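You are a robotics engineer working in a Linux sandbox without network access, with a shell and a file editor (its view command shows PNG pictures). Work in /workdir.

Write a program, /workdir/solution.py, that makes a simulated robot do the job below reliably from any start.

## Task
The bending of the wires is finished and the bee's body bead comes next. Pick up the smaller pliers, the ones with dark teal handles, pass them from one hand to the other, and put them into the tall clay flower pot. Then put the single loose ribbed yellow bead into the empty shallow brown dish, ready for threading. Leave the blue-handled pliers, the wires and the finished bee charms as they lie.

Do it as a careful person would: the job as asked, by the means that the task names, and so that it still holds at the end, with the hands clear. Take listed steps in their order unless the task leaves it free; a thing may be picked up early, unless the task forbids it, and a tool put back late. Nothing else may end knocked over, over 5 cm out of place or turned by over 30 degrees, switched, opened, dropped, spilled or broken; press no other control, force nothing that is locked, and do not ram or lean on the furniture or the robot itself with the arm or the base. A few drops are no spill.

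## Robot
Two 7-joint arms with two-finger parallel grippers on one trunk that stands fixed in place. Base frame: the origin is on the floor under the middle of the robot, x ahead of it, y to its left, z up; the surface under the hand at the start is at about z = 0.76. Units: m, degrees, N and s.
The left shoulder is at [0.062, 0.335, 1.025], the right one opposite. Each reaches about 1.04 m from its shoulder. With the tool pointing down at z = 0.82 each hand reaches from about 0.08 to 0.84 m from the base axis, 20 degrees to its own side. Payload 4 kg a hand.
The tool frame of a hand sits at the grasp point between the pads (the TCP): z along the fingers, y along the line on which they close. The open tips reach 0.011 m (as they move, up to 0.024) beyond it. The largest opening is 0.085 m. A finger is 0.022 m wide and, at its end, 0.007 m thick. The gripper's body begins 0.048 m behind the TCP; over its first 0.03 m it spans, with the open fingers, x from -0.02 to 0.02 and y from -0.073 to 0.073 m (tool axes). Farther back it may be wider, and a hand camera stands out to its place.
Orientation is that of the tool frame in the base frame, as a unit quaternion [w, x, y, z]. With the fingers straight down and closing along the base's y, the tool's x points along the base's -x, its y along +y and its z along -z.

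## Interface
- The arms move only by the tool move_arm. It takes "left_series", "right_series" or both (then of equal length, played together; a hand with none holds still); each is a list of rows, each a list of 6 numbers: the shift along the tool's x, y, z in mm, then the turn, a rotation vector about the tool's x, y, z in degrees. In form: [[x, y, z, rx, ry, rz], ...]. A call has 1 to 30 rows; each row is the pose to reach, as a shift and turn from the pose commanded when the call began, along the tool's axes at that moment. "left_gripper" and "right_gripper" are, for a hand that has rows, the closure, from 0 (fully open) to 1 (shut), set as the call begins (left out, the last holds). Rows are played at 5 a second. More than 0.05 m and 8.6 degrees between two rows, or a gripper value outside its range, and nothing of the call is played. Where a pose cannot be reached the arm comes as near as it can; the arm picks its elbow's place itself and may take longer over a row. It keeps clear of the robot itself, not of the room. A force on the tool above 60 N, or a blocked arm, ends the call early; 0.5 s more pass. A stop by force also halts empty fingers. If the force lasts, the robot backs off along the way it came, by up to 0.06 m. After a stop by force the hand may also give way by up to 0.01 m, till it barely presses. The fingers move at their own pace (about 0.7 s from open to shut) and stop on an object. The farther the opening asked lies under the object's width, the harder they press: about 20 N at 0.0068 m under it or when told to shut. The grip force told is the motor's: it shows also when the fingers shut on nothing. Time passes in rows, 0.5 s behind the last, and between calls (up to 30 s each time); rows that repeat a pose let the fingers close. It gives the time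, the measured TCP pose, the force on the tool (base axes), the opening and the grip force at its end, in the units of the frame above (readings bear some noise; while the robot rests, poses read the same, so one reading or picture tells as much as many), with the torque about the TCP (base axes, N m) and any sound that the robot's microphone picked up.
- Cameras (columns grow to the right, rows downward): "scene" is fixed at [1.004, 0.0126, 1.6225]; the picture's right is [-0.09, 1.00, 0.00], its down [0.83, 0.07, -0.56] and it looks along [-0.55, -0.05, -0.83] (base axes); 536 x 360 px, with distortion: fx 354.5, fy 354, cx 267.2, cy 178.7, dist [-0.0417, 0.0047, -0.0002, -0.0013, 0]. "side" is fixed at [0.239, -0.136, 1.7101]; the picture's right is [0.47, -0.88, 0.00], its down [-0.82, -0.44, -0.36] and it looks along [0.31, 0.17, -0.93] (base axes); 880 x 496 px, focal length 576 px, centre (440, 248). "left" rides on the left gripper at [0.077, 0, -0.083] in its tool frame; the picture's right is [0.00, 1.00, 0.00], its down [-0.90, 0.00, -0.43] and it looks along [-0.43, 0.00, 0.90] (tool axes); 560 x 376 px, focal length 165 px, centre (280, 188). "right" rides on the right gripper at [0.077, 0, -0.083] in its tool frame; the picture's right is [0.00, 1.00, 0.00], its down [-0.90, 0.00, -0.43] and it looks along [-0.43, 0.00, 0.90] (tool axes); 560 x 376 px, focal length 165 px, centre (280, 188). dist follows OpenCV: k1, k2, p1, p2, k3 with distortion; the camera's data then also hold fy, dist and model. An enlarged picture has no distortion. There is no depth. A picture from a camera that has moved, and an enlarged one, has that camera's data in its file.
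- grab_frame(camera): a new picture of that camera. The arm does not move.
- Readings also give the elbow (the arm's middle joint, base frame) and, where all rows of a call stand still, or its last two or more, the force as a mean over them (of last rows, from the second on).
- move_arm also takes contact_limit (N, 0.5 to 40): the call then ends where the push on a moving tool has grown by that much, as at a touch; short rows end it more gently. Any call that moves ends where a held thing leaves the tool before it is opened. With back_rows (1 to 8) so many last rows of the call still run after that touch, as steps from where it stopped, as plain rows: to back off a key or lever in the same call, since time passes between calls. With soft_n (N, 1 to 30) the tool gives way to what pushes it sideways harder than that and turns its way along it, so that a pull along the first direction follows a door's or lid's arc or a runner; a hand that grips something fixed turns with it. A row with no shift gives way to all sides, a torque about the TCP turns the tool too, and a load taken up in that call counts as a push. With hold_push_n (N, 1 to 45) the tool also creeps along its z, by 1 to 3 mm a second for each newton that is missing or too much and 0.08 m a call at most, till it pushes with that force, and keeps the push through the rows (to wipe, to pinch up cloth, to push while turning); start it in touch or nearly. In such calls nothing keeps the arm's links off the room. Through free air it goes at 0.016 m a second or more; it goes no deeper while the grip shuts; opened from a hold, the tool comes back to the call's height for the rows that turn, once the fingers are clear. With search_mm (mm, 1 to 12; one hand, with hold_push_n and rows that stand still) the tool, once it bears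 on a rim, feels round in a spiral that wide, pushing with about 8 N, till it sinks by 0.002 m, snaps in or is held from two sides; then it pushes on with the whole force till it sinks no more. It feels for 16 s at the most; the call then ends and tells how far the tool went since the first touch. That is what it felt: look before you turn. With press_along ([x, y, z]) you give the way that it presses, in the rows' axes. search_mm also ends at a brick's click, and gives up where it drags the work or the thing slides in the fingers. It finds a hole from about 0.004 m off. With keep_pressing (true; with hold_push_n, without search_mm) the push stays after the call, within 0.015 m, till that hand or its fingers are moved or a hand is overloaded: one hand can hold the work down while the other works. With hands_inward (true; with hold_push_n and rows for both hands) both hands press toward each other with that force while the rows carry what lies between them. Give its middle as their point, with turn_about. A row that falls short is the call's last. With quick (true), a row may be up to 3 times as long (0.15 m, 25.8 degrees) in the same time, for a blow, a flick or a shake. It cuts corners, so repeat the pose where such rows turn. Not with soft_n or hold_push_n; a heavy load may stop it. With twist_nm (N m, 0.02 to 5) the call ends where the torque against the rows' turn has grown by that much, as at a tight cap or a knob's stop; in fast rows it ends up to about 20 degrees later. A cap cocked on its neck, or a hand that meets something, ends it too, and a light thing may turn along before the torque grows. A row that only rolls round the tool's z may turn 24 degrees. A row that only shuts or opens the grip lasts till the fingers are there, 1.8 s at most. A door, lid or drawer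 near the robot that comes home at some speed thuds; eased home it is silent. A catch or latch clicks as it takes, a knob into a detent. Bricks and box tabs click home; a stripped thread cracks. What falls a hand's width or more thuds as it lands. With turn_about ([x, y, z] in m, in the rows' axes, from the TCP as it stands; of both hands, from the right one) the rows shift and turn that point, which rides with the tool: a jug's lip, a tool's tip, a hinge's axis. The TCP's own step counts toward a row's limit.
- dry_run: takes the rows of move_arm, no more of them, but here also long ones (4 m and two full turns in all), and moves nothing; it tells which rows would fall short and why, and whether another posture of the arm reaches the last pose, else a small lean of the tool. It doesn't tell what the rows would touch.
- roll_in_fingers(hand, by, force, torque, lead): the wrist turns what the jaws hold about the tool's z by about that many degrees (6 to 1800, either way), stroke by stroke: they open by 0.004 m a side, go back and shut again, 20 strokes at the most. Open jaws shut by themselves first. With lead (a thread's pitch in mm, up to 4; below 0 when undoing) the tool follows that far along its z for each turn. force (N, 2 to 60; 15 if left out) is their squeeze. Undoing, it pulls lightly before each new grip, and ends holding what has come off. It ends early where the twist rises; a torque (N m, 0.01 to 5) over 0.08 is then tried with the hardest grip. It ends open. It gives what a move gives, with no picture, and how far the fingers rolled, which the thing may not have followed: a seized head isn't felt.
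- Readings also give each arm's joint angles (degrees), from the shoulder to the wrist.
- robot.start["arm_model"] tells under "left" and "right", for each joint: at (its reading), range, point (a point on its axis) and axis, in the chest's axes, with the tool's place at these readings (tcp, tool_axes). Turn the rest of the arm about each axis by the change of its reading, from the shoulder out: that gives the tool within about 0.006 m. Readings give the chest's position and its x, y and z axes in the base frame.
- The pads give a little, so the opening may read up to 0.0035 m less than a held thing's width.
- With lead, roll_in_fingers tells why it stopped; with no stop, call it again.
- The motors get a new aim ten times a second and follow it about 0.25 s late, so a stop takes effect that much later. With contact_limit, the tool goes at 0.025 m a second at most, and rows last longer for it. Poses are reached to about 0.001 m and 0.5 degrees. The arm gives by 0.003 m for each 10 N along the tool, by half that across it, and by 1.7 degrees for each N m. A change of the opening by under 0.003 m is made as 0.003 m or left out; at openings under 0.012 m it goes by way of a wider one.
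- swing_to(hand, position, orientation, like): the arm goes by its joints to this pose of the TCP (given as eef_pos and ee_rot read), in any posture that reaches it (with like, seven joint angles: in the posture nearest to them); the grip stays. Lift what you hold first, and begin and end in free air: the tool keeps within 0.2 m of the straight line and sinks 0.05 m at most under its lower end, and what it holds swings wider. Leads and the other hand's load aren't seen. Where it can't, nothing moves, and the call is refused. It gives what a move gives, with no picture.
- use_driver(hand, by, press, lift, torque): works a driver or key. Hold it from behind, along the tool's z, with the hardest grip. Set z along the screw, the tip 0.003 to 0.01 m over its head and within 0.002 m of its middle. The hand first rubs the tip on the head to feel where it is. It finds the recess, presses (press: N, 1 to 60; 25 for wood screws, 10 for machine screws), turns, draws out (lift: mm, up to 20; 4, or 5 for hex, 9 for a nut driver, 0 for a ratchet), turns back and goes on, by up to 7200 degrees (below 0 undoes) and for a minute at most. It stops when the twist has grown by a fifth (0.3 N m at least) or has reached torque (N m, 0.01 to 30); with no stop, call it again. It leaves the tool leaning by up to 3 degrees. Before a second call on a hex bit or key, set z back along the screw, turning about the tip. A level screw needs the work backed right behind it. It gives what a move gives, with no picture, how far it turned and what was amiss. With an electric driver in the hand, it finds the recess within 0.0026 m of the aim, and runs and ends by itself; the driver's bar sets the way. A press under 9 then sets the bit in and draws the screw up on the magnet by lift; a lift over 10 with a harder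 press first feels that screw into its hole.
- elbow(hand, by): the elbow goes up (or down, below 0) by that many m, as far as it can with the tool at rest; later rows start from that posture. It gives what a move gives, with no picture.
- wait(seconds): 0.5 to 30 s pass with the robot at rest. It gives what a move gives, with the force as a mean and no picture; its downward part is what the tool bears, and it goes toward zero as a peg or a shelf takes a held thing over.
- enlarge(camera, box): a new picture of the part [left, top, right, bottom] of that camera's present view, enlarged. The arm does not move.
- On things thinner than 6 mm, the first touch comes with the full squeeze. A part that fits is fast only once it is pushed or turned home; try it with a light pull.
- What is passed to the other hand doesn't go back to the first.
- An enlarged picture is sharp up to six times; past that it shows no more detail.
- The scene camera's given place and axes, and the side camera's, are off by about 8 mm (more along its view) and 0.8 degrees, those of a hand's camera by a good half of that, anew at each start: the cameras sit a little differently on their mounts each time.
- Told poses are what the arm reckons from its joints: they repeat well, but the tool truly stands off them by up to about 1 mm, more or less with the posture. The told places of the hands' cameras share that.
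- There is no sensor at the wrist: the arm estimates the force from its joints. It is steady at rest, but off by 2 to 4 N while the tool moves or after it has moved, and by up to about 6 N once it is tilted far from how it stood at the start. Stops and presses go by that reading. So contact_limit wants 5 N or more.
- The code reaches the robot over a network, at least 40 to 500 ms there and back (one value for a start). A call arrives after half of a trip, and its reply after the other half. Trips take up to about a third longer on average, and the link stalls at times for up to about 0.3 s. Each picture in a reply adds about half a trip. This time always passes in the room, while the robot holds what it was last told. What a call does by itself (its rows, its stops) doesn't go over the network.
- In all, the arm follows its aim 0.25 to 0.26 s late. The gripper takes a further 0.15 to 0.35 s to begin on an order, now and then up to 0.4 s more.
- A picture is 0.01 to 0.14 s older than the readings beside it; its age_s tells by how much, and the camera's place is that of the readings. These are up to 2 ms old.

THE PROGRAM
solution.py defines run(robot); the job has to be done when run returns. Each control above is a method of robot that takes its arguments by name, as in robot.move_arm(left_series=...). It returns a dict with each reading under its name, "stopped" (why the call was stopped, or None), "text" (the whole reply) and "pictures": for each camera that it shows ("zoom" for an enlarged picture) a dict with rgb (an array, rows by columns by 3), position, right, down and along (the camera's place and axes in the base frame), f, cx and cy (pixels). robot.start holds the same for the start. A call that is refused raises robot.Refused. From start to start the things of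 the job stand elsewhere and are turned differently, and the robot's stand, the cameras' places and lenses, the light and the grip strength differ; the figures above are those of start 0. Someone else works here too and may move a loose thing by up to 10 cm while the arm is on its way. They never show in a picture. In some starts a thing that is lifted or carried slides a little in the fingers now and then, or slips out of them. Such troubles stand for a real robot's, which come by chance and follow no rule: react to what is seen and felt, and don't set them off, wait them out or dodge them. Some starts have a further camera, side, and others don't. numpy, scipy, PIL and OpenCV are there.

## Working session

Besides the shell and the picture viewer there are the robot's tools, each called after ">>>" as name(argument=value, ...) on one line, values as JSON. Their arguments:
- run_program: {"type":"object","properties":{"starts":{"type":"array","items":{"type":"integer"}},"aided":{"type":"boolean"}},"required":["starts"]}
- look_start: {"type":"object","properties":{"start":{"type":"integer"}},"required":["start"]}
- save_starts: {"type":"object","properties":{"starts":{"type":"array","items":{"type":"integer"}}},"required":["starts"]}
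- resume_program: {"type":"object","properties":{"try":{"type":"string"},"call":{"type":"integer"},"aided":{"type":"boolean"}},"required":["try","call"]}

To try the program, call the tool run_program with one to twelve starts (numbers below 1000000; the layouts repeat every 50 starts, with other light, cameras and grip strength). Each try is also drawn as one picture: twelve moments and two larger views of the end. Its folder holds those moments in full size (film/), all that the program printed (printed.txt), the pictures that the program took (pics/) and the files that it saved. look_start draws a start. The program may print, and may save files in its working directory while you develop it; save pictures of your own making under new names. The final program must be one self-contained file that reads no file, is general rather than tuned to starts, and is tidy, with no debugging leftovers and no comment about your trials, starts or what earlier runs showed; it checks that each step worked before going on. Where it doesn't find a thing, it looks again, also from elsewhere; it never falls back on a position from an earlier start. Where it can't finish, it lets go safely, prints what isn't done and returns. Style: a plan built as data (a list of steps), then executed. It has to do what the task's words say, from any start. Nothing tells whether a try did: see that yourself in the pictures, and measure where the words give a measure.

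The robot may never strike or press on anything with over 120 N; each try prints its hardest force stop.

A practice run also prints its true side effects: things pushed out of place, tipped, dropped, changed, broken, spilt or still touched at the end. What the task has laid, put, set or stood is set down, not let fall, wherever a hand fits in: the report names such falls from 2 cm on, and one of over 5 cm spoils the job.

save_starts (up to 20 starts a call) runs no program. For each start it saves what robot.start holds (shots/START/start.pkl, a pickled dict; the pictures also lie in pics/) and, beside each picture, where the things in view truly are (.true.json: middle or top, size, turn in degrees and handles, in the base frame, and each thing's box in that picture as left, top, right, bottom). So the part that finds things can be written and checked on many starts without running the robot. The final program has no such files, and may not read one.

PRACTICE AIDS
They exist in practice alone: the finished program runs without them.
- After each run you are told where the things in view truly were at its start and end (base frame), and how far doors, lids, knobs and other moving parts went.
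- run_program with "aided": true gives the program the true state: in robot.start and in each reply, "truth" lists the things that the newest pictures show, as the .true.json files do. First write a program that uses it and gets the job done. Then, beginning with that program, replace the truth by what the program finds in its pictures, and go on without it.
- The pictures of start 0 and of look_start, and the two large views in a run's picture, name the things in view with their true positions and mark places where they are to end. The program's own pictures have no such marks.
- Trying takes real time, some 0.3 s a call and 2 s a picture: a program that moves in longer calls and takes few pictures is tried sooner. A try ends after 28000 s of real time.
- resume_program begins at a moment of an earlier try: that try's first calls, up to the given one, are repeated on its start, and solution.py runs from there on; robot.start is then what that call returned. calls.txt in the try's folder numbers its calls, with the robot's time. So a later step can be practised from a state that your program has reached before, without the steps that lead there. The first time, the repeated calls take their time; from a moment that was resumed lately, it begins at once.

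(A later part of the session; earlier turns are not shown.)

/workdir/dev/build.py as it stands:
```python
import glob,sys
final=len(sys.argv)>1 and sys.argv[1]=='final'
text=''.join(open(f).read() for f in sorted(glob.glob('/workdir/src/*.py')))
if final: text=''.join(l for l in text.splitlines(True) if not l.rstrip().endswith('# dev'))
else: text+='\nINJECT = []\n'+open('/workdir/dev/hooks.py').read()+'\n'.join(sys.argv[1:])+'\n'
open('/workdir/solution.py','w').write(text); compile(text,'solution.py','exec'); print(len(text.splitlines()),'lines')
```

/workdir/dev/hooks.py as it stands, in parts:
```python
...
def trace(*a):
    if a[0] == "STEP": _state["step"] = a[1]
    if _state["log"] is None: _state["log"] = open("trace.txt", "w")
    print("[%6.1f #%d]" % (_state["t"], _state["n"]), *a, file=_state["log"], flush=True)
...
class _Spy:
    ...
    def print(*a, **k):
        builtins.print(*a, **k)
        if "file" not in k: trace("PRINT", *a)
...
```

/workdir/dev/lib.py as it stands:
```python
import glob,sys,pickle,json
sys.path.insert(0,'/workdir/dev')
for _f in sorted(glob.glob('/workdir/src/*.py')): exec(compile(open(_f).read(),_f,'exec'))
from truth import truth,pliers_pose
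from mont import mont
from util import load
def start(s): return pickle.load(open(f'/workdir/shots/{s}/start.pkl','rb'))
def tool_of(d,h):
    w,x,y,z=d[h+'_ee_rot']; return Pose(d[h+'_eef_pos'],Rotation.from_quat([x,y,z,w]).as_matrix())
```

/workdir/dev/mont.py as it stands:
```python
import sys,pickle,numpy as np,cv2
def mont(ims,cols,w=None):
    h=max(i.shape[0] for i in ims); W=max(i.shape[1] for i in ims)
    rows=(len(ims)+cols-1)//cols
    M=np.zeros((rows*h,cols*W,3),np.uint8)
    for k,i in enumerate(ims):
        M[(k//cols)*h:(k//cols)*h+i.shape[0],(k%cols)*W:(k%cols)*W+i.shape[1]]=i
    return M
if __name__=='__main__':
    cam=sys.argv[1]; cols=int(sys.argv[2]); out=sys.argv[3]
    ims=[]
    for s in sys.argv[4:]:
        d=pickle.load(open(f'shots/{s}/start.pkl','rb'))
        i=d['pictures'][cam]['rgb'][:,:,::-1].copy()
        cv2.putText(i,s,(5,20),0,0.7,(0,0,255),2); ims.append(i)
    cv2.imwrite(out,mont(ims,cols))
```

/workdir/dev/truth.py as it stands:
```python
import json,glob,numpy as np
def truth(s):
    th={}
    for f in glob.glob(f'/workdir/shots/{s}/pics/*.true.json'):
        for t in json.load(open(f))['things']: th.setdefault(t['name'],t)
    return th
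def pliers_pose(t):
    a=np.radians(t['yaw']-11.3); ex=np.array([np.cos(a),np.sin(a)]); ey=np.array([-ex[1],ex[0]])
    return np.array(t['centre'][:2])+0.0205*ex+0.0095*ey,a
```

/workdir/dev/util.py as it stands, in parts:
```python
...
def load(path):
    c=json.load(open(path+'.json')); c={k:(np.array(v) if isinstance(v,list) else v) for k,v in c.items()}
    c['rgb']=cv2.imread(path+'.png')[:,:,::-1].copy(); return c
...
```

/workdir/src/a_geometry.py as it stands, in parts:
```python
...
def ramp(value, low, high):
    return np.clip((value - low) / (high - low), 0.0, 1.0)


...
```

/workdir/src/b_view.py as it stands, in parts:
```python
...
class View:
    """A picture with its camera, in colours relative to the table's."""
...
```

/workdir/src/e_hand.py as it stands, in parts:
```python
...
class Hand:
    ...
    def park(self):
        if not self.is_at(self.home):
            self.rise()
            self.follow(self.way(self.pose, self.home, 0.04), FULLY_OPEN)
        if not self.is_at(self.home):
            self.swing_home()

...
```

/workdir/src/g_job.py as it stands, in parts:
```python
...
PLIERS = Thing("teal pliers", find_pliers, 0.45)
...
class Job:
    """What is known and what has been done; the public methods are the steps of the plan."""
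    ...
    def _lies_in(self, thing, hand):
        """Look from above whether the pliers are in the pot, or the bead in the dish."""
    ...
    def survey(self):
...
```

>>> run_program(starts=[13,24,42,48,7,19], aided=true)

```text
start 13: the program ran to its end; ended at 499 s after 295 calls; force stops 0; side effects: none; picture: runs/022_start13/film.png
truly, at the start (base frame, m): round nose pliers middle [0.792, -0.183, 0.764], turned 123.0 degrees; clay plant pot middle [0.326, 0.161, 0.816], turned 92.0 degrees; ribbed bead middle [0.714, -0.07, 0.766], turned -68.0 degrees; bead dish middle [0.486, -0.192, 0.771], turned 150.0 degrees; bee charm middle [0.569, -0.377, 0.765], turned -55.0 degrees; bee charm middle [0.576, -0.519, 0.765], turned -42.0 degrees; amber bead middle [0.695, -0.382, 0.77], turned -78.0 degrees; amber bead middle [0.702, -0.358, 0.77], turned 10.0 degrees; bead dish middle [0.71, -0.375, 0.771], turned -90.0 degrees; round bead middle [0.677, -0.471, 0.77], turned -80.0 degrees; amber bead middle [0.726, -0.361, 0.77], turned -70.0 degrees; rubber stamp middle [0.405, -0.622, 0.799], turned -10.0 degrees; round bead middle [0.671, -0.495, 0.77], turned -21.0 degrees; amber bead middle [0.723, -0.39, 0.77], turned -140.0 degrees; round bead middle [0.702, -0.467, 0.77], turned 55.0 degrees; round bead middle [0.692, -0.487, 0.77], turned -39.0 degrees
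truly, at the end (base frame, m): round nose pliers middle [0.321, 0.131, 0.826], turned -55.0 degrees; clay plant pot middle [0.326, 0.161, 0.816], turned 92.0 degrees; ribbed bead middle [0.714, -0.07, 0.766], turned -68.0 degrees; bead dish middle [0.486, -0.192, 0.771], turned 150.0 degrees; pair of wings middle [0.536, 0.524, 0.765], turned -87.0 degrees; wing dish middle [0.555, 0.525, 0.771], turned -90.0 degrees; bee charm middle [0.569, -0.377, 0.765], turned -55.0 degrees; pair of wings middle [0.555, 0.527, 0.765], turned -94.0 degrees; pair of wings middle [0.574, 0.525, 0.765], turned -84.0 degrees; bee charm middle [0.576, -0.519, 0.765], turned -42.0 degrees; rubber stamp middle [0.405, -0.622, 0.799], turned -10.0 degrees; round bead middle [0.677, -0.471, 0.77], turned -80.0 degrees; round bead middle [0.671, -0.495, 0.77], turned -21.0 degrees; pliers handle middle [0.347, 0.143, 0.813], turned to 20.3 degrees (shut 0.0, open 23.0); amber bead middle [0.695, -0.382, 0.77], turned -78.0 degrees; round bead middle [0.692, -0.487, 0.77], turned -39.0 degrees
truly, parts that move: punch lever turns from 0 (shut) to 24 (open) degrees: -0 at the start, -0 to -0 on the way, -0 at the end; punch drawer slides from 0 (shut) to 50 (open) mm: 0 at the start, 0 to 0 on the way, 0 at the end; pliers handle turns from 0 (shut) to 23 (open) degrees: 22.6 at the start, 22.6 to 22.6 on the way, 22.6 at the end; scale tare button slides from 0 (shut) to 2 (open) mm: -0 at the start, -0 to -0 on the way, -0 at the end; pliers handle turns from 0 (shut) to 34 (open) degrees: 0 at the start, 0 to 0 on the way, 0 at the end; pliers handle turns from 0 (shut) to 23 (open) degrees: -0 at the start, -0 to -0 on the way, -0 at the end; pliers handle turns from 0 (shut) to 23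 (open) degrees: -0 at the start, -0 to 22.6 on the way, 20.3 at the end; pliers handle turns from 0 (shut) to 23 (open) degrees: -0 at the start, -0 to -0 on the way, -0 at the end
pass the pliers to the other hand: test
pass the pliers to the other hand: test
pass the pliers to the other hand: test
put the pliers into the pot: test
put the pliers into the pot: test
put the pliers into the pot: test
put the pliers into the pot: it slipped out of the left hand
pick up the teal pliers: a close look did not find the teal pliers
pick up the teal pliers: a close look did not find the teal pliers
pick up the teal pliers: a close look did not find the teal pliers
pick up the teal pliers: a close look did not find the teal pliers
pick up the teal pliers: a close look did not find the teal pliers
pick up the teal pliers: a close look did not find the teal pliers
pick up the teal pliers: a close look did not find the teal pliers
pick up the teal pliers: a close look did not find the teal pliers
pick up the teal pliers: a close look did not find the teal pliers
pick up the teal pliers: a close look did not find the teal pliers
pick up the teal pliers: a close look did not find the teal pliers
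Not done: pick up the teal pliers; put the pliers into the pot; pick up the loose bead; put the bead into the dish
t=499 calls=295

start 24: the program ran to its end; ended at 206 s after 100 calls; force stops 0; side effects: none; picture: runs/022_start24/film.png
truly, at the start (base frame, m): round nose pliers middle [0.806, -0.217, 0.764], turned 169.0 degrees; clay plant pot middle [0.683, 0.043, 0.816], turned -133.0 degrees; ribbed bead middle [0.89, -0.089, 0.766], turned 105.0 degrees; bead dish middle [0.594, -0.144, 0.771], turned 73.0 degrees
truly, at the end (base frame, m): round nose pliers middle [0.674, 0.051, 0.82], turned -81.0 degrees; clay plant pot middle [0.683, 0.043, 0.816], turned -132.0 degrees; ribbed bead middle [0.597, -0.146, 0.77], turned 19.0 degrees; bead dish middle [0.594, -0.144, 0.771], turned 73.0 degrees; order card middle [0.55, -0.618, 0.76], turned -2.0 degrees; rubber stamp middle [0.655, -0.622, 0.799], turned -10.0 degrees; vise jaw middle [0.479, 0.77, 0.824], slid to 0.01 (shut 0.0, open 0.03); vise crank middle [0.428, 0.77, 0.792], turned to 900.0 degrees (shut 0.0, open 2690.0)
truly, parts that move: vise jaw slides from 0 (shut) to 30 (open) mm: 10 at the start, 10 to 10 on the way, 10 at the end; vise crank turns from 0 (shut) to 2690 (open) degrees: 900 at the start, 900 to 900 on the way, 900 at the end; pliers handle turns from 0 (shut) to 23 (open) degrees: 22.6 at the start, -0 to 22.6 on the way, 22.6 at the end; stock drawer slides from 0 (shut) to 320 (open) mm: 0 at the start, 0 to 0 on the way, 0 at the end; pliers handle turns from 0 (shut) to 23 (open) degrees: 22.6 at the start, 22.6 to 22.6 on the way, 22.6 at the end; pliers handle turns from 0 (shut) to 34 (open) degrees: 0 at the start, 0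 to 0 on the way, 0 at the end; pliers handle turns from 0 (shut) to 23 (open) degrees: 22.6 at the start, 22.6 to 22.6 on the way, 22.6 at the end; pliers handle turns from 0 (shut) to 23 (open) degrees: 22.6 at the start, 22.6 to 22.6 on the way, 22.6 at the end
pass the pliers to the other hand: test
pass the pliers to the other hand: test
pass the pliers to the other hand: test
put the pliers into the pot: test
put the pliers into the pot: test
put the pliers into the pot: test
put the bead into the dish: test
put the bead into the dish: test
put the bead into the dish: test
All steps are done.
t=206 calls=100

start 42: the program ran to its end; ended at 253 s after 109 calls; force stops 0; side effects: none; picture: runs/022_start42/film.png
truly, at the start (base frame, m): round nose pliers middle [0.985, -0.161, 0.764], turned -6.0 degrees; clay plant pot middle [0.608, 0.138, 0.816], turned 70.0 degrees; ribbed bead middle [0.771, -0.064, 0.766], turned 75.0 degrees; bead dish middle [0.588, -0.161, 0.771], turned 90.0 degrees
truly, at the end (base frame, m): round nose pliers middle [0.611, 0.118, 0.825], turned 88.0 degrees; clay plant pot middle [0.608, 0.138, 0.816], turned 70.0 degrees; ribbed bead middle [0.59, -0.163, 0.77], turned 18.0 degrees; bead dish middle [0.588, -0.161, 0.771], turned 90.0 degrees; order card middle [0.5, -0.618, 0.76], turned -2.0 degrees; rubber stamp middle [0.605, -0.622, 0.799], turned -10.0 degrees; pliers handle middle [0.582, 0.127, 0.837], turned to 22.6 degrees (shut 0.0, open 23.0); vise jaw middle [0.429, 0.77, 0.824], slid to 0.01 (shut 0.0, open 0.03); pair of wings middle [0.736, 0.524, 0.765], turned -87.0 degrees; wing dish middle [0.755, 0.525, 0.771], turned -90.0 degrees; pair of wings middle [0.755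, 0.527, 0.765], turned -94.0 degrees
truly, parts that move: vise jaw slides from 0 (shut) to 30 (open) mm: 10 at the start, 10 to 10 on the way, 10 at the end; pliers handle turns from 0 (shut) to 23 (open) degrees: 22.6 at the start, 22.6 to 22.6 on the way, 22.6 at the end; scale tare button slides from 0 (shut) to 2 (open) mm: -0 at the start, -0 to -0 on the way, -0 at the end; pliers handle turns from 0 (shut) to 34 (open) degrees: 0 at the start, 0 to 0 on the way, 0 at the end; pliers handle turns from 0 (shut) to 23 (open) degrees: 22.6 at the start, 22.6 to 22.6 on the way, 22.6 at the end; pliers handle turns from 0 (shut) to 23 (open) degrees: 22.6 at the start, -0 to 22.6 on the way, 22.6 at the end; stock drawer slides from 0 (shut) to 320 (open) mm: 0 at the start, 0 to 0 on the way, 0 at the end; pliers handle turns from 0 (shut) to 23 (open) degrees: -0 at the start, -0 to -0 on the way, -0 at the end
pass the pliers to the other hand: test
pass the pliers to the other hand: test
pass the pliers to the other hand: test
put the pliers into the pot: test
put the pliers into the pot: test
put the pliers into the pot: test
put the bead into the dish: test
put the bead into the dish: test
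put the bead into the dish: test
All steps are done.
t=253 calls=109

start 48: the program ran to its end; ended at 247 s after 93 calls; force stops 0; side effects: none; picture: runs/022_start48/film.png
truly, at the start (base frame, m): round nose pliers middle [0.731, -0.192, 0.764], turned 39.0 degrees; clay plant pot middle [0.571, 0.349, 0.816], turned 19.0 degrees; ribbed bead middle [0.773, 0.106, 0.766], turned 37.0 degrees; bead dish middle [0.543, -0.11, 0.771], turned 101.0 degrees; order card middle [0.45, -0.618, 0.76], turned -2.0 degrees
truly, at the end (base frame, m): round nose pliers middle [0.551, 0.363, 0.827], turned -40.0 degrees; clay plant pot middle [0.571, 0.349, 0.816], turned 19.0 degrees; ribbed bead middle [0.542, -0.112, 0.77], turned -43.0 degrees; bead dish middle [0.543, -0.11, 0.771], turned 101.0 degrees; pliers handle middle [0.577, 0.378, 0.838], turned to 22.6 degrees (shut 0.0, open 23.0); rubber stamp middle [0.555, -0.622, 0.799], turned -10.0 degrees; order card middle [0.45, -0.618, 0.76], turned -2.0 degrees; pair of wings middle [0.686, 0.524, 0.765], turned -87.0 degrees; wing dish middle [0.705, 0.525, 0.771], turned -90.0 degrees; pair of wings middle [0.705, 0.527, 0.765], turned -94.0 degrees; bee charm middle [0.719, -0.377, 0.765], turned -55.0 degrees; pair of wings middle [0.724, 0.525, 0.765], turned -84.0 degrees; bee charm middle [0.726, -0.519, 0.765], turned -42.0 degrees; vise jaw middle [0.379, 0.77, 0.824], slid to 0.01 (shut 0.0, open 0.03); ink pad middle [0.525, -0.735, 0.768], turned -90.0 degrees
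truly, parts that move: vise jaw slides from 0 (shut) to 30 (open) mm: 10 at the start, 10 to 10 on the way, 10 at the end; pliers handle turns from 0 (shut) to 23 (open) degrees: 22.6 at the start, 22.6 to 22.6 on the way, 22.6 at the end; pliers handle turns from 0 (shut) to 34 (open) degrees: 0 at the start, 0 to 0 on the way, 0 at the end; stock drawer slides from 0 (shut) to 320 (open) mm: 0 at the start, 0 to 0 on the way, 0 at the end; pliers handle turns from 0 (shut) to 23 (open) degrees: -0 at the start, -0 to -0 on the way, -0 at the end; pliers handle turns from 0 (shut) to 23 (open) degrees: -0 at the start, -0 to 22.6 on the way, 22.6 at the end; pliers handle turns from 0 (shut) to 23 (open) degrees: -0 at the start, -0 to -0 on the way, -0 at the end; pliers handle turns from 0 (shut) to 23 (open) degrees: -0 at the start, -0 to -0 on the way, -0 at the end
pass the pliers to the other hand: test
pass the pliers to the other hand: test
pass the pliers to the other hand: test
put the pliers into the pot: test
put the pliers into the pot: test
put the pliers into the pot: test
put the bead into the dish: test
put the bead into the dish: test
put the bead into the dish: test
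All steps are done.
t=247 calls=93

start 7: the program ran to its end; ended at 206 s after 99 calls; force stops 0; side effects: none; picture: runs/022_start7/film.png
truly, at the start (base frame, m): round nose pliers middle [0.802, -0.157, 0.764], turned 97.0 degrees; clay plant pot middle [0.434, 0.22, 0.816], turned 100.0 degrees; ribbed bead middle [0.468, 0.108, 0.766], turned -146.0 degrees; bead dish middle [0.268, 0.011, 0.771], turned -1.0 degrees; pliers handle middle [0.616, 0.096, 0.765], turned to 0.0 degrees (shut 0.0, open 34.0); curved wire middle [0.633, 0.03, 0.76]; long nose pliers middle [0.621, 0.073, 0.765], turned -20.0 degrees; bee charm middle [0.519, -0.327, 0.765], turned -55.0 degrees
truly, at the end (base frame, m): round nose pliers middle [0.438, 0.238, 0.824], turned -91.0 degrees; clay plant pot middle [0.434, 0.22, 0.816], turned 100.0 degrees; ribbed bead middle [0.263, 0.016, 0.77], turned -117.0 degrees; bead dish middle [0.268, 0.011, 0.771], turned -1.0 degrees; pliers handle middle [0.409, 0.23, 0.836], turned to 22.6 degrees (shut 0.0, open 23.0); bee charm middle [0.526, -0.469, 0.765], turned -42.0 degrees; bee charm middle [0.519, -0.327, 0.765], turned -55.0 degrees; rubber stamp middle [0.355, -0.572, 0.799], turned -10.0 degrees; pair of wings middle [0.486, 0.574, 0.765], turned -87.0 degrees; wing dish middle [0.505, 0.575, 0.771], turned -90.0 degrees; round bead middle [0.621, -0.445, 0.77], turned -21.0 degrees; pair of wings middle [0.505, 0.577, 0.765], turned -94.0 degrees; round bead middle [0.627, -0.421, 0.77], turned -80.0 degrees; pair of wings middle [0.524, 0.575, 0.765], turned -84.0 degrees; round bead middle [0.642, -0.437, 0.77], turned -39.0 degrees; bead dish middle [0.64, -0.435, 0.771], turned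 -90.0 degrees
truly, parts that move: pliers handle turns from 0 (shut) to 34 (open) degrees: 0 at the start, 0 to 0 on the way, 0 at the end; punch lever turns from 0 (shut) to 24 (open) degrees: -0 at the start, -0 to -0 on the way, -0 at the end; punch ram slides from 0 (shut) to 9 (open) mm: -0 at the start, -0 to -0 on the way, -0 at the end; punch drawer slides from 0 (shut) to 50 (open) mm: 0 at the start, 0 to 0 on the way, 0 at the end; pliers handle turns from 0 (shut) to 23 (open) degrees: 22.6 at the start, -0 to 22.6 on the way, 22.6 at the end; scale tare button slides from 0 (shut) to 2 (open) mm: -0 at the start, -0 to -0 on the way, -0 at the end; pliers handle turns from 0 (shut) to 23 (open) degrees: -0 at the start, -0 to -0 on the way, -0 at the end; pliers handle turns from 0 (shut) to 34 (open) degrees: 0 at the start, 0 to 0 on the way, 0 at the end
pass the pliers to the other hand: test
pass the pliers to the other hand: test
pass the pliers to the other hand: test
put the pliers into the pot: test
put the pliers into the pot: test
put the pliers into the pot: test
put the bead into the dish: test
put the bead into the dish: test
put the bead into the dish: test
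All steps are done.
t=206 calls=99

start 19: the program ran to its end; ended at 274 s after 109 calls; force stops 0; side effects: none; picture: runs/022_start19/film.png
truly, at the start (base frame, m): round nose pliers middle [0.982, -0.295, 0.764], turned -56.0 degrees; clay plant pot middle [0.561, 0.311, 0.816], turned -129.0 degrees; ribbed bead middle [0.791, -0.118, 0.766], turned -33.0 degrees; bead dish middle [0.585, 0.044, 0.771], turned -128.0 degrees
truly, at the end (base frame, m): round nose pliers middle [0.558, 0.29, 0.825], turned 71.0 degrees; clay plant pot middle [0.561, 0.311, 0.816], turned -129.0 degrees; ribbed bead middle [0.587, 0.043, 0.77], turned 36.0 degrees; bead dish middle [0.585, 0.044, 0.771], turned -128.0 degrees; pliers handle middle [0.533, 0.307, 0.837], turned to 22.6 degrees (shut 0.0, open 23.0); vise jaw middle [0.429, 0.72, 0.824], slid to 0.01 (shut 0.0, open 0.03); order card middle [0.5, -0.668, 0.76], turned -2.0 degrees; rubber stamp middle [0.605, -0.672, 0.799], turned -10.0 degrees; vise crank middle [0.378, 0.72, 0.792], turned to 900.0 degrees (shut 0.0, open 2690.0); wing dish middle [0.755, 0.475, 0.771], turned -90.0 degrees
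truly, parts that move: vise jaw slides from 0 (shut) to 30 (open) mm: 10 at the start, 10 to 10 on the way, 10 at the end; vise crank turns from 0 (shut) to 2690 (open) degrees: 900 at the start, 900 to 900 on the way, 900 at the end; pliers handle turns from 0 (shut) to 23 (open) degrees: 22.6 at the start, -0 to 22.6 on the way, 22.6 at the end; scale tare button slides from 0 (shut) to 2 (open) mm: -0 at the start, -0 to -0 on the way, -0 at the end; stock drawer slides from 0 (shut) to 320 (open) mm: 0 at the start, 0 to 0 on the way, 0 at the end; pliers handle turns from 0 (shut) to 23 (open) degrees: -0 at the start, -0 to -0 on the way, -0 at the end; pliers handle turns from 0 (shut) to 34 (open) degrees: 0 at the start, 0 to 0 on the way, 0 at the end; pliers handle turns from 0 (shut) to 23 (open) degrees: 22.6 at the start, 22.6 to 22.6 on the way, 22.6 at the end
pass the pliers to the other hand: test
pass the pliers to the other hand: test
pass the pliers to the other hand: test
put the pliers into the pot: test
put the pliers into the pot: test
put the pliers into the pot: test
put the bead into the dish: test
put the bead into the dish: test
put the bead into the dish: test
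All steps are done.
t=274 calls=109
```

```bash
cd /workdir; n=$(grep -n "slipped" runs/022_start13/trace.txt | head -1 | cut -d: -f1); sed -n "$((n-30)),$((n+26))p" runs/022_start13/trace.txt | cut -c1-260
```

```text
[ 105.9 #48] spot flower pot [(array([0.324, 0.167]), 0, 0.51)]
[ 105.9 #48]     flower pot [0.3241 0.1669 0.76  ] 0 None err [-1.9  5.9]
[ 105.9 #48] grasp left Site(point=array([-0.066 , -0.0325,  0.    ]), along=4.0, width=0.0096, cost=2.0) 42 0.0376 0 41.87445467898325 3.1269386815870384
[ 110.8 #49]   . move_arm left 16 [0.4627, 0.0061, 0.8249] o 0.0851 F [0.9, -0.1, -0.4] [68, 39, 15, 123, 110, 24, -159] 
[ 110.8 #50]   . enlarge {'camera': 'left', 'box': [112, 85, 391, 273]}
[ 110.8 #50] spot teal pliers [(array([0.543, 0.027]), 352, 0.78)]
[ 110.8 #50]     teal pliers [0.543  0.0272 0.7645] -8 1.0 hinge [-1. -1. -0.] handle [-58. -12.   1.] half [-32.  15.  -0.] axis [-0.01 -0.   -1.  ] now 22.6
[ 112.5 #51]   . move_arm left 4 [0.4655, 0.0048, 0.8068] o 0.038 F [0.1, 0.2, -2.3] [66, 42, 14, 123, 115, 26, -164] 
[ 114.3 #52]   . move_arm left 6 [0.4651, 0.0046, 0.7856] o 0.038 F [1.2, -1.5, 0.1] [60, 45, 4, 123, 117, 33, -165] 
[ 116.5 #53]   . move_arm left 5 [0.4651, 0.0047, 0.7855] o 0.0087 F [1.3, -0.9, -0.4] [60, 45, 4, 123, 118, 34, -167] 
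[ 116.5 #53] gripped 0.0087 [ 0.     -0.0003  0.0004]
[ 116.5 #53] STEP put the pliers into the pot
[ 116.5 #54]   . enlarge {'camera': 'right', 'box': [0, 151, 191, 279]}
[ 116.5 #54] spot flower pot []
[ 116.5 #54] carry [0.318 0.169 1.031]
[ 123.9 #55]   . move_arm left 29 [0.3181, 0.1682, 1.0315] o 0.0087 F [-0.8, 1.1, -0.8] [35, 29, -20, 87, 21, 106, 19] 
[ 123.9 #56]   . enlarge {'camera': 'left', 'box': [0, 0, 532, 357]}
[ 123.9 #56] spot flower pot [(array([0.327, 0.161]), 0, 1.0)]
[ 123.9 #56]     flower pot [0.3266 0.1609 0.76  ] 0 None err [ 0.6 -0.1]
[ 128.4 #57]   . move_arm right 18 [0.3262, -0.1396, 1.0202] o 0.0851 F [0.7, -0.3, 0.7] [-87, 31, -110, 136, -12, 26, 61] 
[ 128.4 #58]   . enlarge {'camera': 'right', 'box': [79, 0, 311, 155]}
[ 128.4 #58]     held pliers [0.3362 0.251  0.9556] 108 0.8888888888888888 hinge [-44. -17.  42.] handle [-79. -22.  -4.] half [-63.   3.  19.] axis [ 0.78  0.08 -0.61] now 22.6
[ 128.4 #58] fits [0.56, 0.49, 0.8, 0.58, 0.89] (np.float64(0.06554495322450787), np.float64(54.07982973007816))
[ 128.4 #59]   . enlarge {'camera': 'left', 'box': [0, 0, 532, 357]}
[ 128.4 #59] spot flower pot [(array([0.327, 0.161]), 0, 1.0)]
[ 128.4 #59]     flower pot [0.3266 0.1606 0.76  ] 0 None err [ 0.6 -0.4]
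[ 132.1 #60]   . move_arm left 9 [0.3057, 0.1113, 1.0558] o 0.0087 F [-0.2, 1.2, -0.8] [24, 8, -20, 97, 3, 80, 21] 
[ 138.7 #61]   . move_arm left 30 [0.2957, 0.1281, 0.9383] o 0.0087 F [1.4, -0.8, 1.0] [25, 13, -20, 115, 6, 58, 19] 
[ 140.8 #62]   . move_arm left 6 [0.2924, 0.1325, 0.9144] o 0.0 F [1.6, -0.8, 2.8] [25, 15, -20, 118, 7, 53, 18] ['stopped in row 6 (left hand): the held thing left the tool; the commanded pose is now the measured one']
[ 142.2 #63]   . wait right 0 [0.3263, -0.1397, 1.0202] o 0.0851 F [0.9, 0.1, 1.0] [-87, 31, -110, 135, -12, 26, 61] 
[ 142.2 #63] PRINT put the pliers into the pot: it slipped out of the left hand
[ 144.4 #64]   . move_arm left 5 [0.2924, 0.1325, 0.9145] o 0.026 F [1.6, -0.7, 2.9] [25, 15, -20, 118, 7, 53, 18] 
[ 144.4 #64] STEP pick up the teal pliers
[ 148.0 #65]   . move_arm right 15 [0.4506, -0.4201, 1.0705] o 0.0851 F [1.0, -0.6, 1.4] [-66, 13, -62, 96, 11, 69, 2] 
[ 148.8 #66]   . move_arm left 1 [0.2926, 0.1326, 0.9387] o 0.026 F [-0.7, 1.1, -0.4] [24, 12, -20, 116, 6, 58, 19] 
[ 151.8 #67]   . move_arm left 8 [0.3273, 0.1609, 0.9998] o 0.0847 F [0.2, -0.2, -0.2] [20, 5, -13, 110, 1, 65, 0] 
[ 151.8 #68]   . enlarge {'camera': 'left', 'box': [142, 44, 408, 223]}
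[ 151.8 #68] spot flower pot [(array([0.327, 0.161]), 0, 0.99)]
[ 151.8 #68]     flower pot [0.3266 0.1611 0.76  ] 0 None err [0.6 0.1]
[ 151.8 #68] lies in teal pliers 0.0
[ 155.0 #69]   . move_arm left 8 [0.4493, 0.419, 1.0703] o 0.0847 F [-0.5, -1.3, -1.3] [-6, 5, 10, 97, -4, 68, 17] 
[ 155.0 #70]   . grab_frame {'camera': 'scene'}
[ 155.0 #71]   . grab_frame {'camera': 'side'}
[ 155.0 #71] note teal pliers [[], []]
[ 159.2 #72]   . move_arm right 12 [0.7338, -0.1842, 0.946] o 0.0851 F [0.9, -0.1, -0.3] [2, 61, -44, 34, 38, 88, -13] 
[ 159.2 #73]   . grab_frame {'camera': 'right'}
[ 159.2 #73] note teal pliers [[]]
[ 162.0 #74]   . move_arm right 8 [0.4991, -0.2007, 0.9477] o 0.0851 F [0.6, 0.2, 0.9] [-16, 35, -53, 92, 30, 68, -27] 
[ 162.0 #75]   . grab_frame {'camera': 'right'}
[ 162.0 #75] note teal pliers [[]]
[ 164.5 #76]   . move_arm right 7 [0.4512, -0.4196, 1.0711] o 0.0851 F [-0.1, 0.1, 2.3] [-66, 13, -62, 95, 12, 69, 2] 
[ 168.3 #77]   . move_arm left 12 [0.7169, 0.1897, 0.9459] o 0.0847 F [-0.5, 0.8, -0.8] [13, 47, 3, 53, -2, 69, 2] 
[ 168.3 #78]   . grab_frame {'camera': 'left'}
[ 168.3 #78] note teal pliers [[(array([0.775, 0.545]), 0.51), (array([0.68 , 0.554]), 0.5)]]
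[ 172.3 #79]   . move_arm left 11 [0.744, 0.5342, 0.9475] o 0.0847 F [0.3, -1.6, -0.8] [-14, 55, 8, 37, -7, 78, 3] 
[ 172.3 #80]   . enlarge {'camera': 'left', 'box': [119, 34, 429, 242]}
[ 172.3 #80] spot teal pliers [(array([0.743, 0.504]), 8, 0.4)]
```

View /workdir/runs/022_start13/film.png

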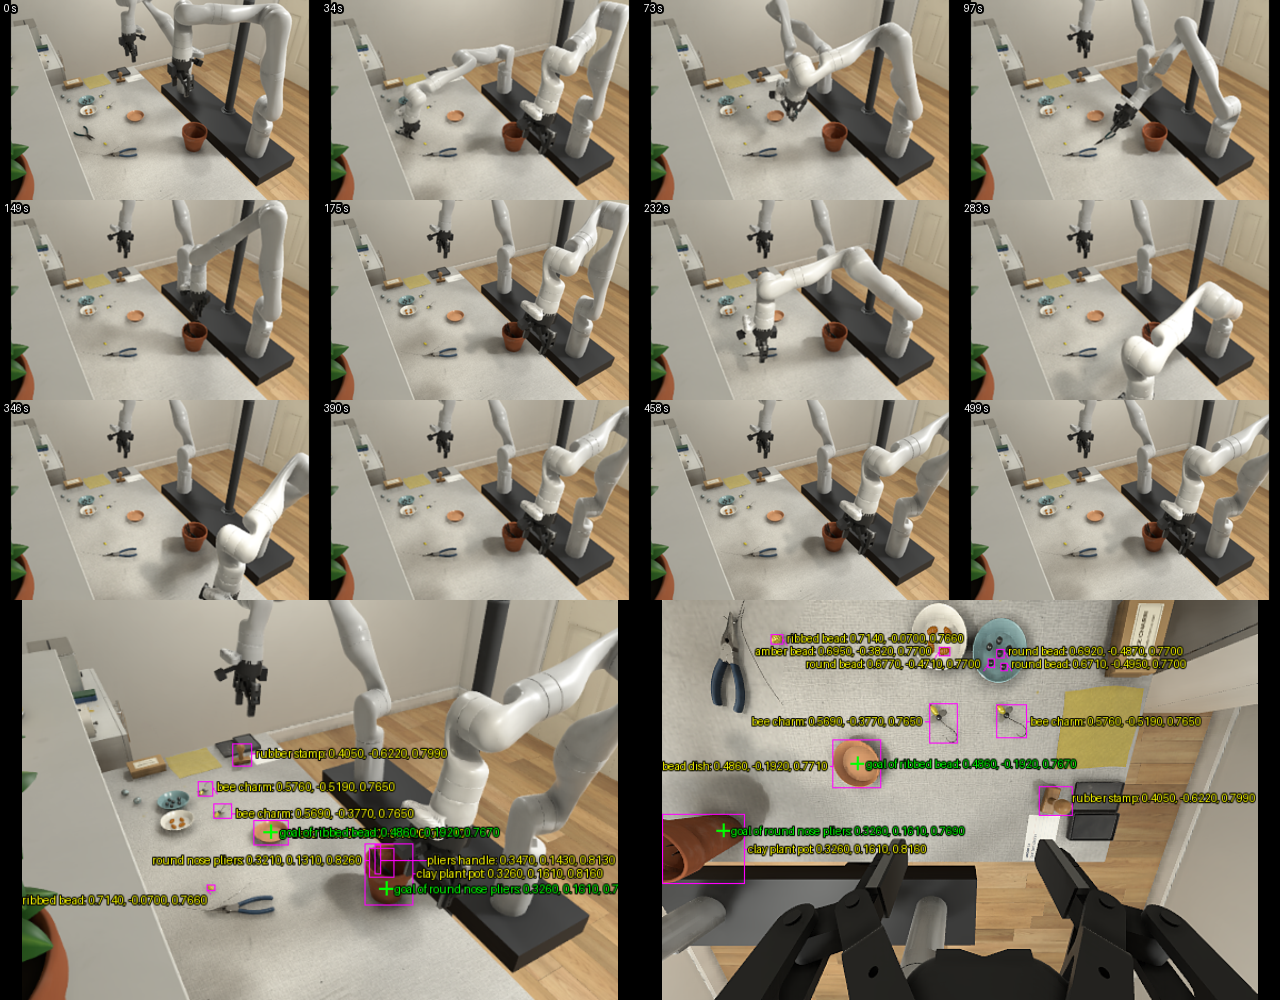

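```bash
cd /workdir; ls runs/022_start13/pics | grep png | head -30 | tr '\n' ' '; python3 - <<'E'
from PIL import Image
import glob,json
fs=sorted(glob.glob('runs/022_start13/pics/*_zoom.png'))
L=[l for l in open('runs/022_start13/trace.txt') if '. enlarge' in l]
pick=[f for f,l in zip(fs,L) if any('#%d]'%n in l for n in (56,58,68))]
print(pick)
o=Image.new('RGB',(1920,430))
for i,f in enumerate(pick): o.paste(Image.open(f).convert('RGB').resize((640,430)),(i*640,0))
o.save('/tmp/m13.png')
E
```

```text
000_left.png 000_right.png 000_scene.png 000_side.png 001_zoom.png 002_zoom.png 007_zoom.png 008_zoom.png 009_zoom.png 011_zoom.png 012_zoom.png 015_zoom.png 027_zoom.png 028_zoom.png 031_zoom.png 040_zoom.png 041_zoom.png 043_zoom.png 062_zoom.png 063_zoom.png 065_zoom.png 070_zoom.png 073_zoom.png 075_zoom.png 076_zoom.png 088_zoom.png 090_scene.png 091_side.png 093_right.png 095_right.png ['runs/022_start13/pics/073_zoom.png', 'runs/022_start13/pics/075_zoom.png', 'runs/022_start13/pics/088_zoom.png']
```

View /tmp/m13.png

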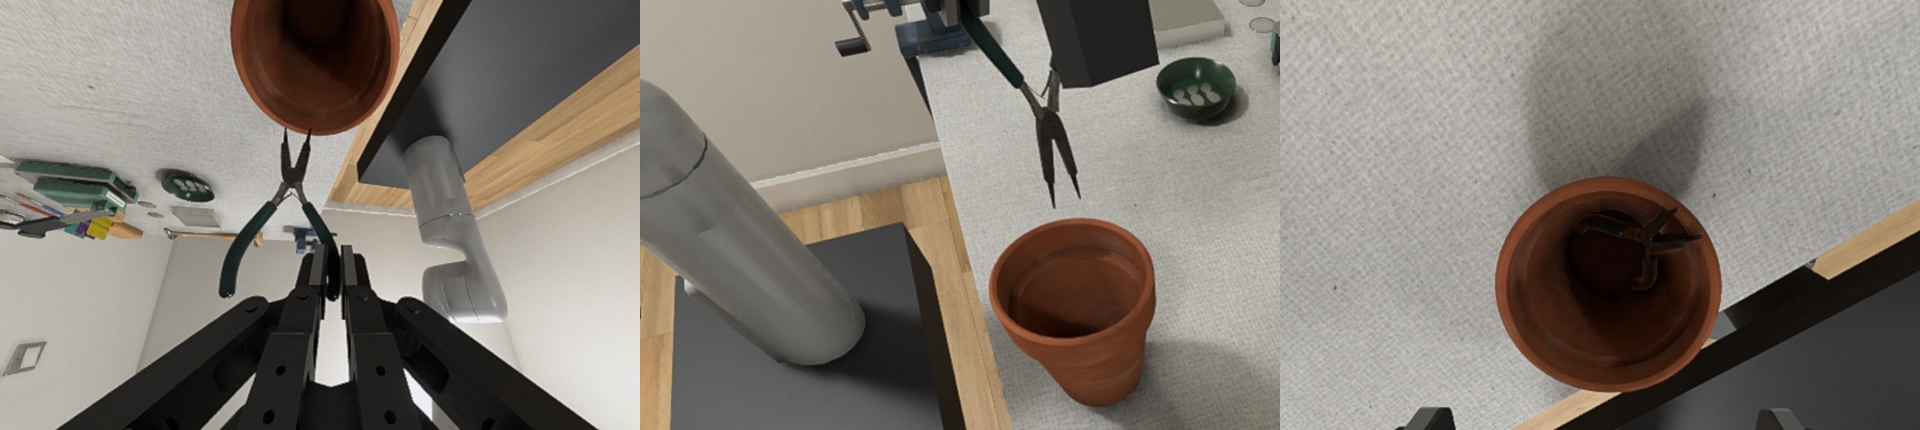

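```bash
cd /workdir; cat > dev/pot_hook.py <<'E'
def _run(robot):
    job = Job(robot); job.survey(); job._lies_in(PLIERS, job.rig.left); job.park()
E
python3 dev/build.py "$(cat dev/pot_hook.py)"; python3 - <<'E'
import sys; sys.path.insert(0,'dev')
from lib import *
D='runs/022_start13/pics/'
w=View(load(D+'000_left')).white; v=View(load(D+'088_zoom'),w)
ims=[np.clip(v.rgb*2.2,0,1)**0.7*255]+[np.repeat((ramp(v.colours[k],a,b)*255)[...,None],3,2) for k,a,b in (('red',0,0.5),('warm',0,0.4),('pot',0,1))]
cv2.imwrite('/tmp/p.png',np.vstack([np.hstack(ims[:2]),np.hstack(ims[2:])]).astype(np.uint8)[:,:,::-1])
E
```

```text
1563 lines
```

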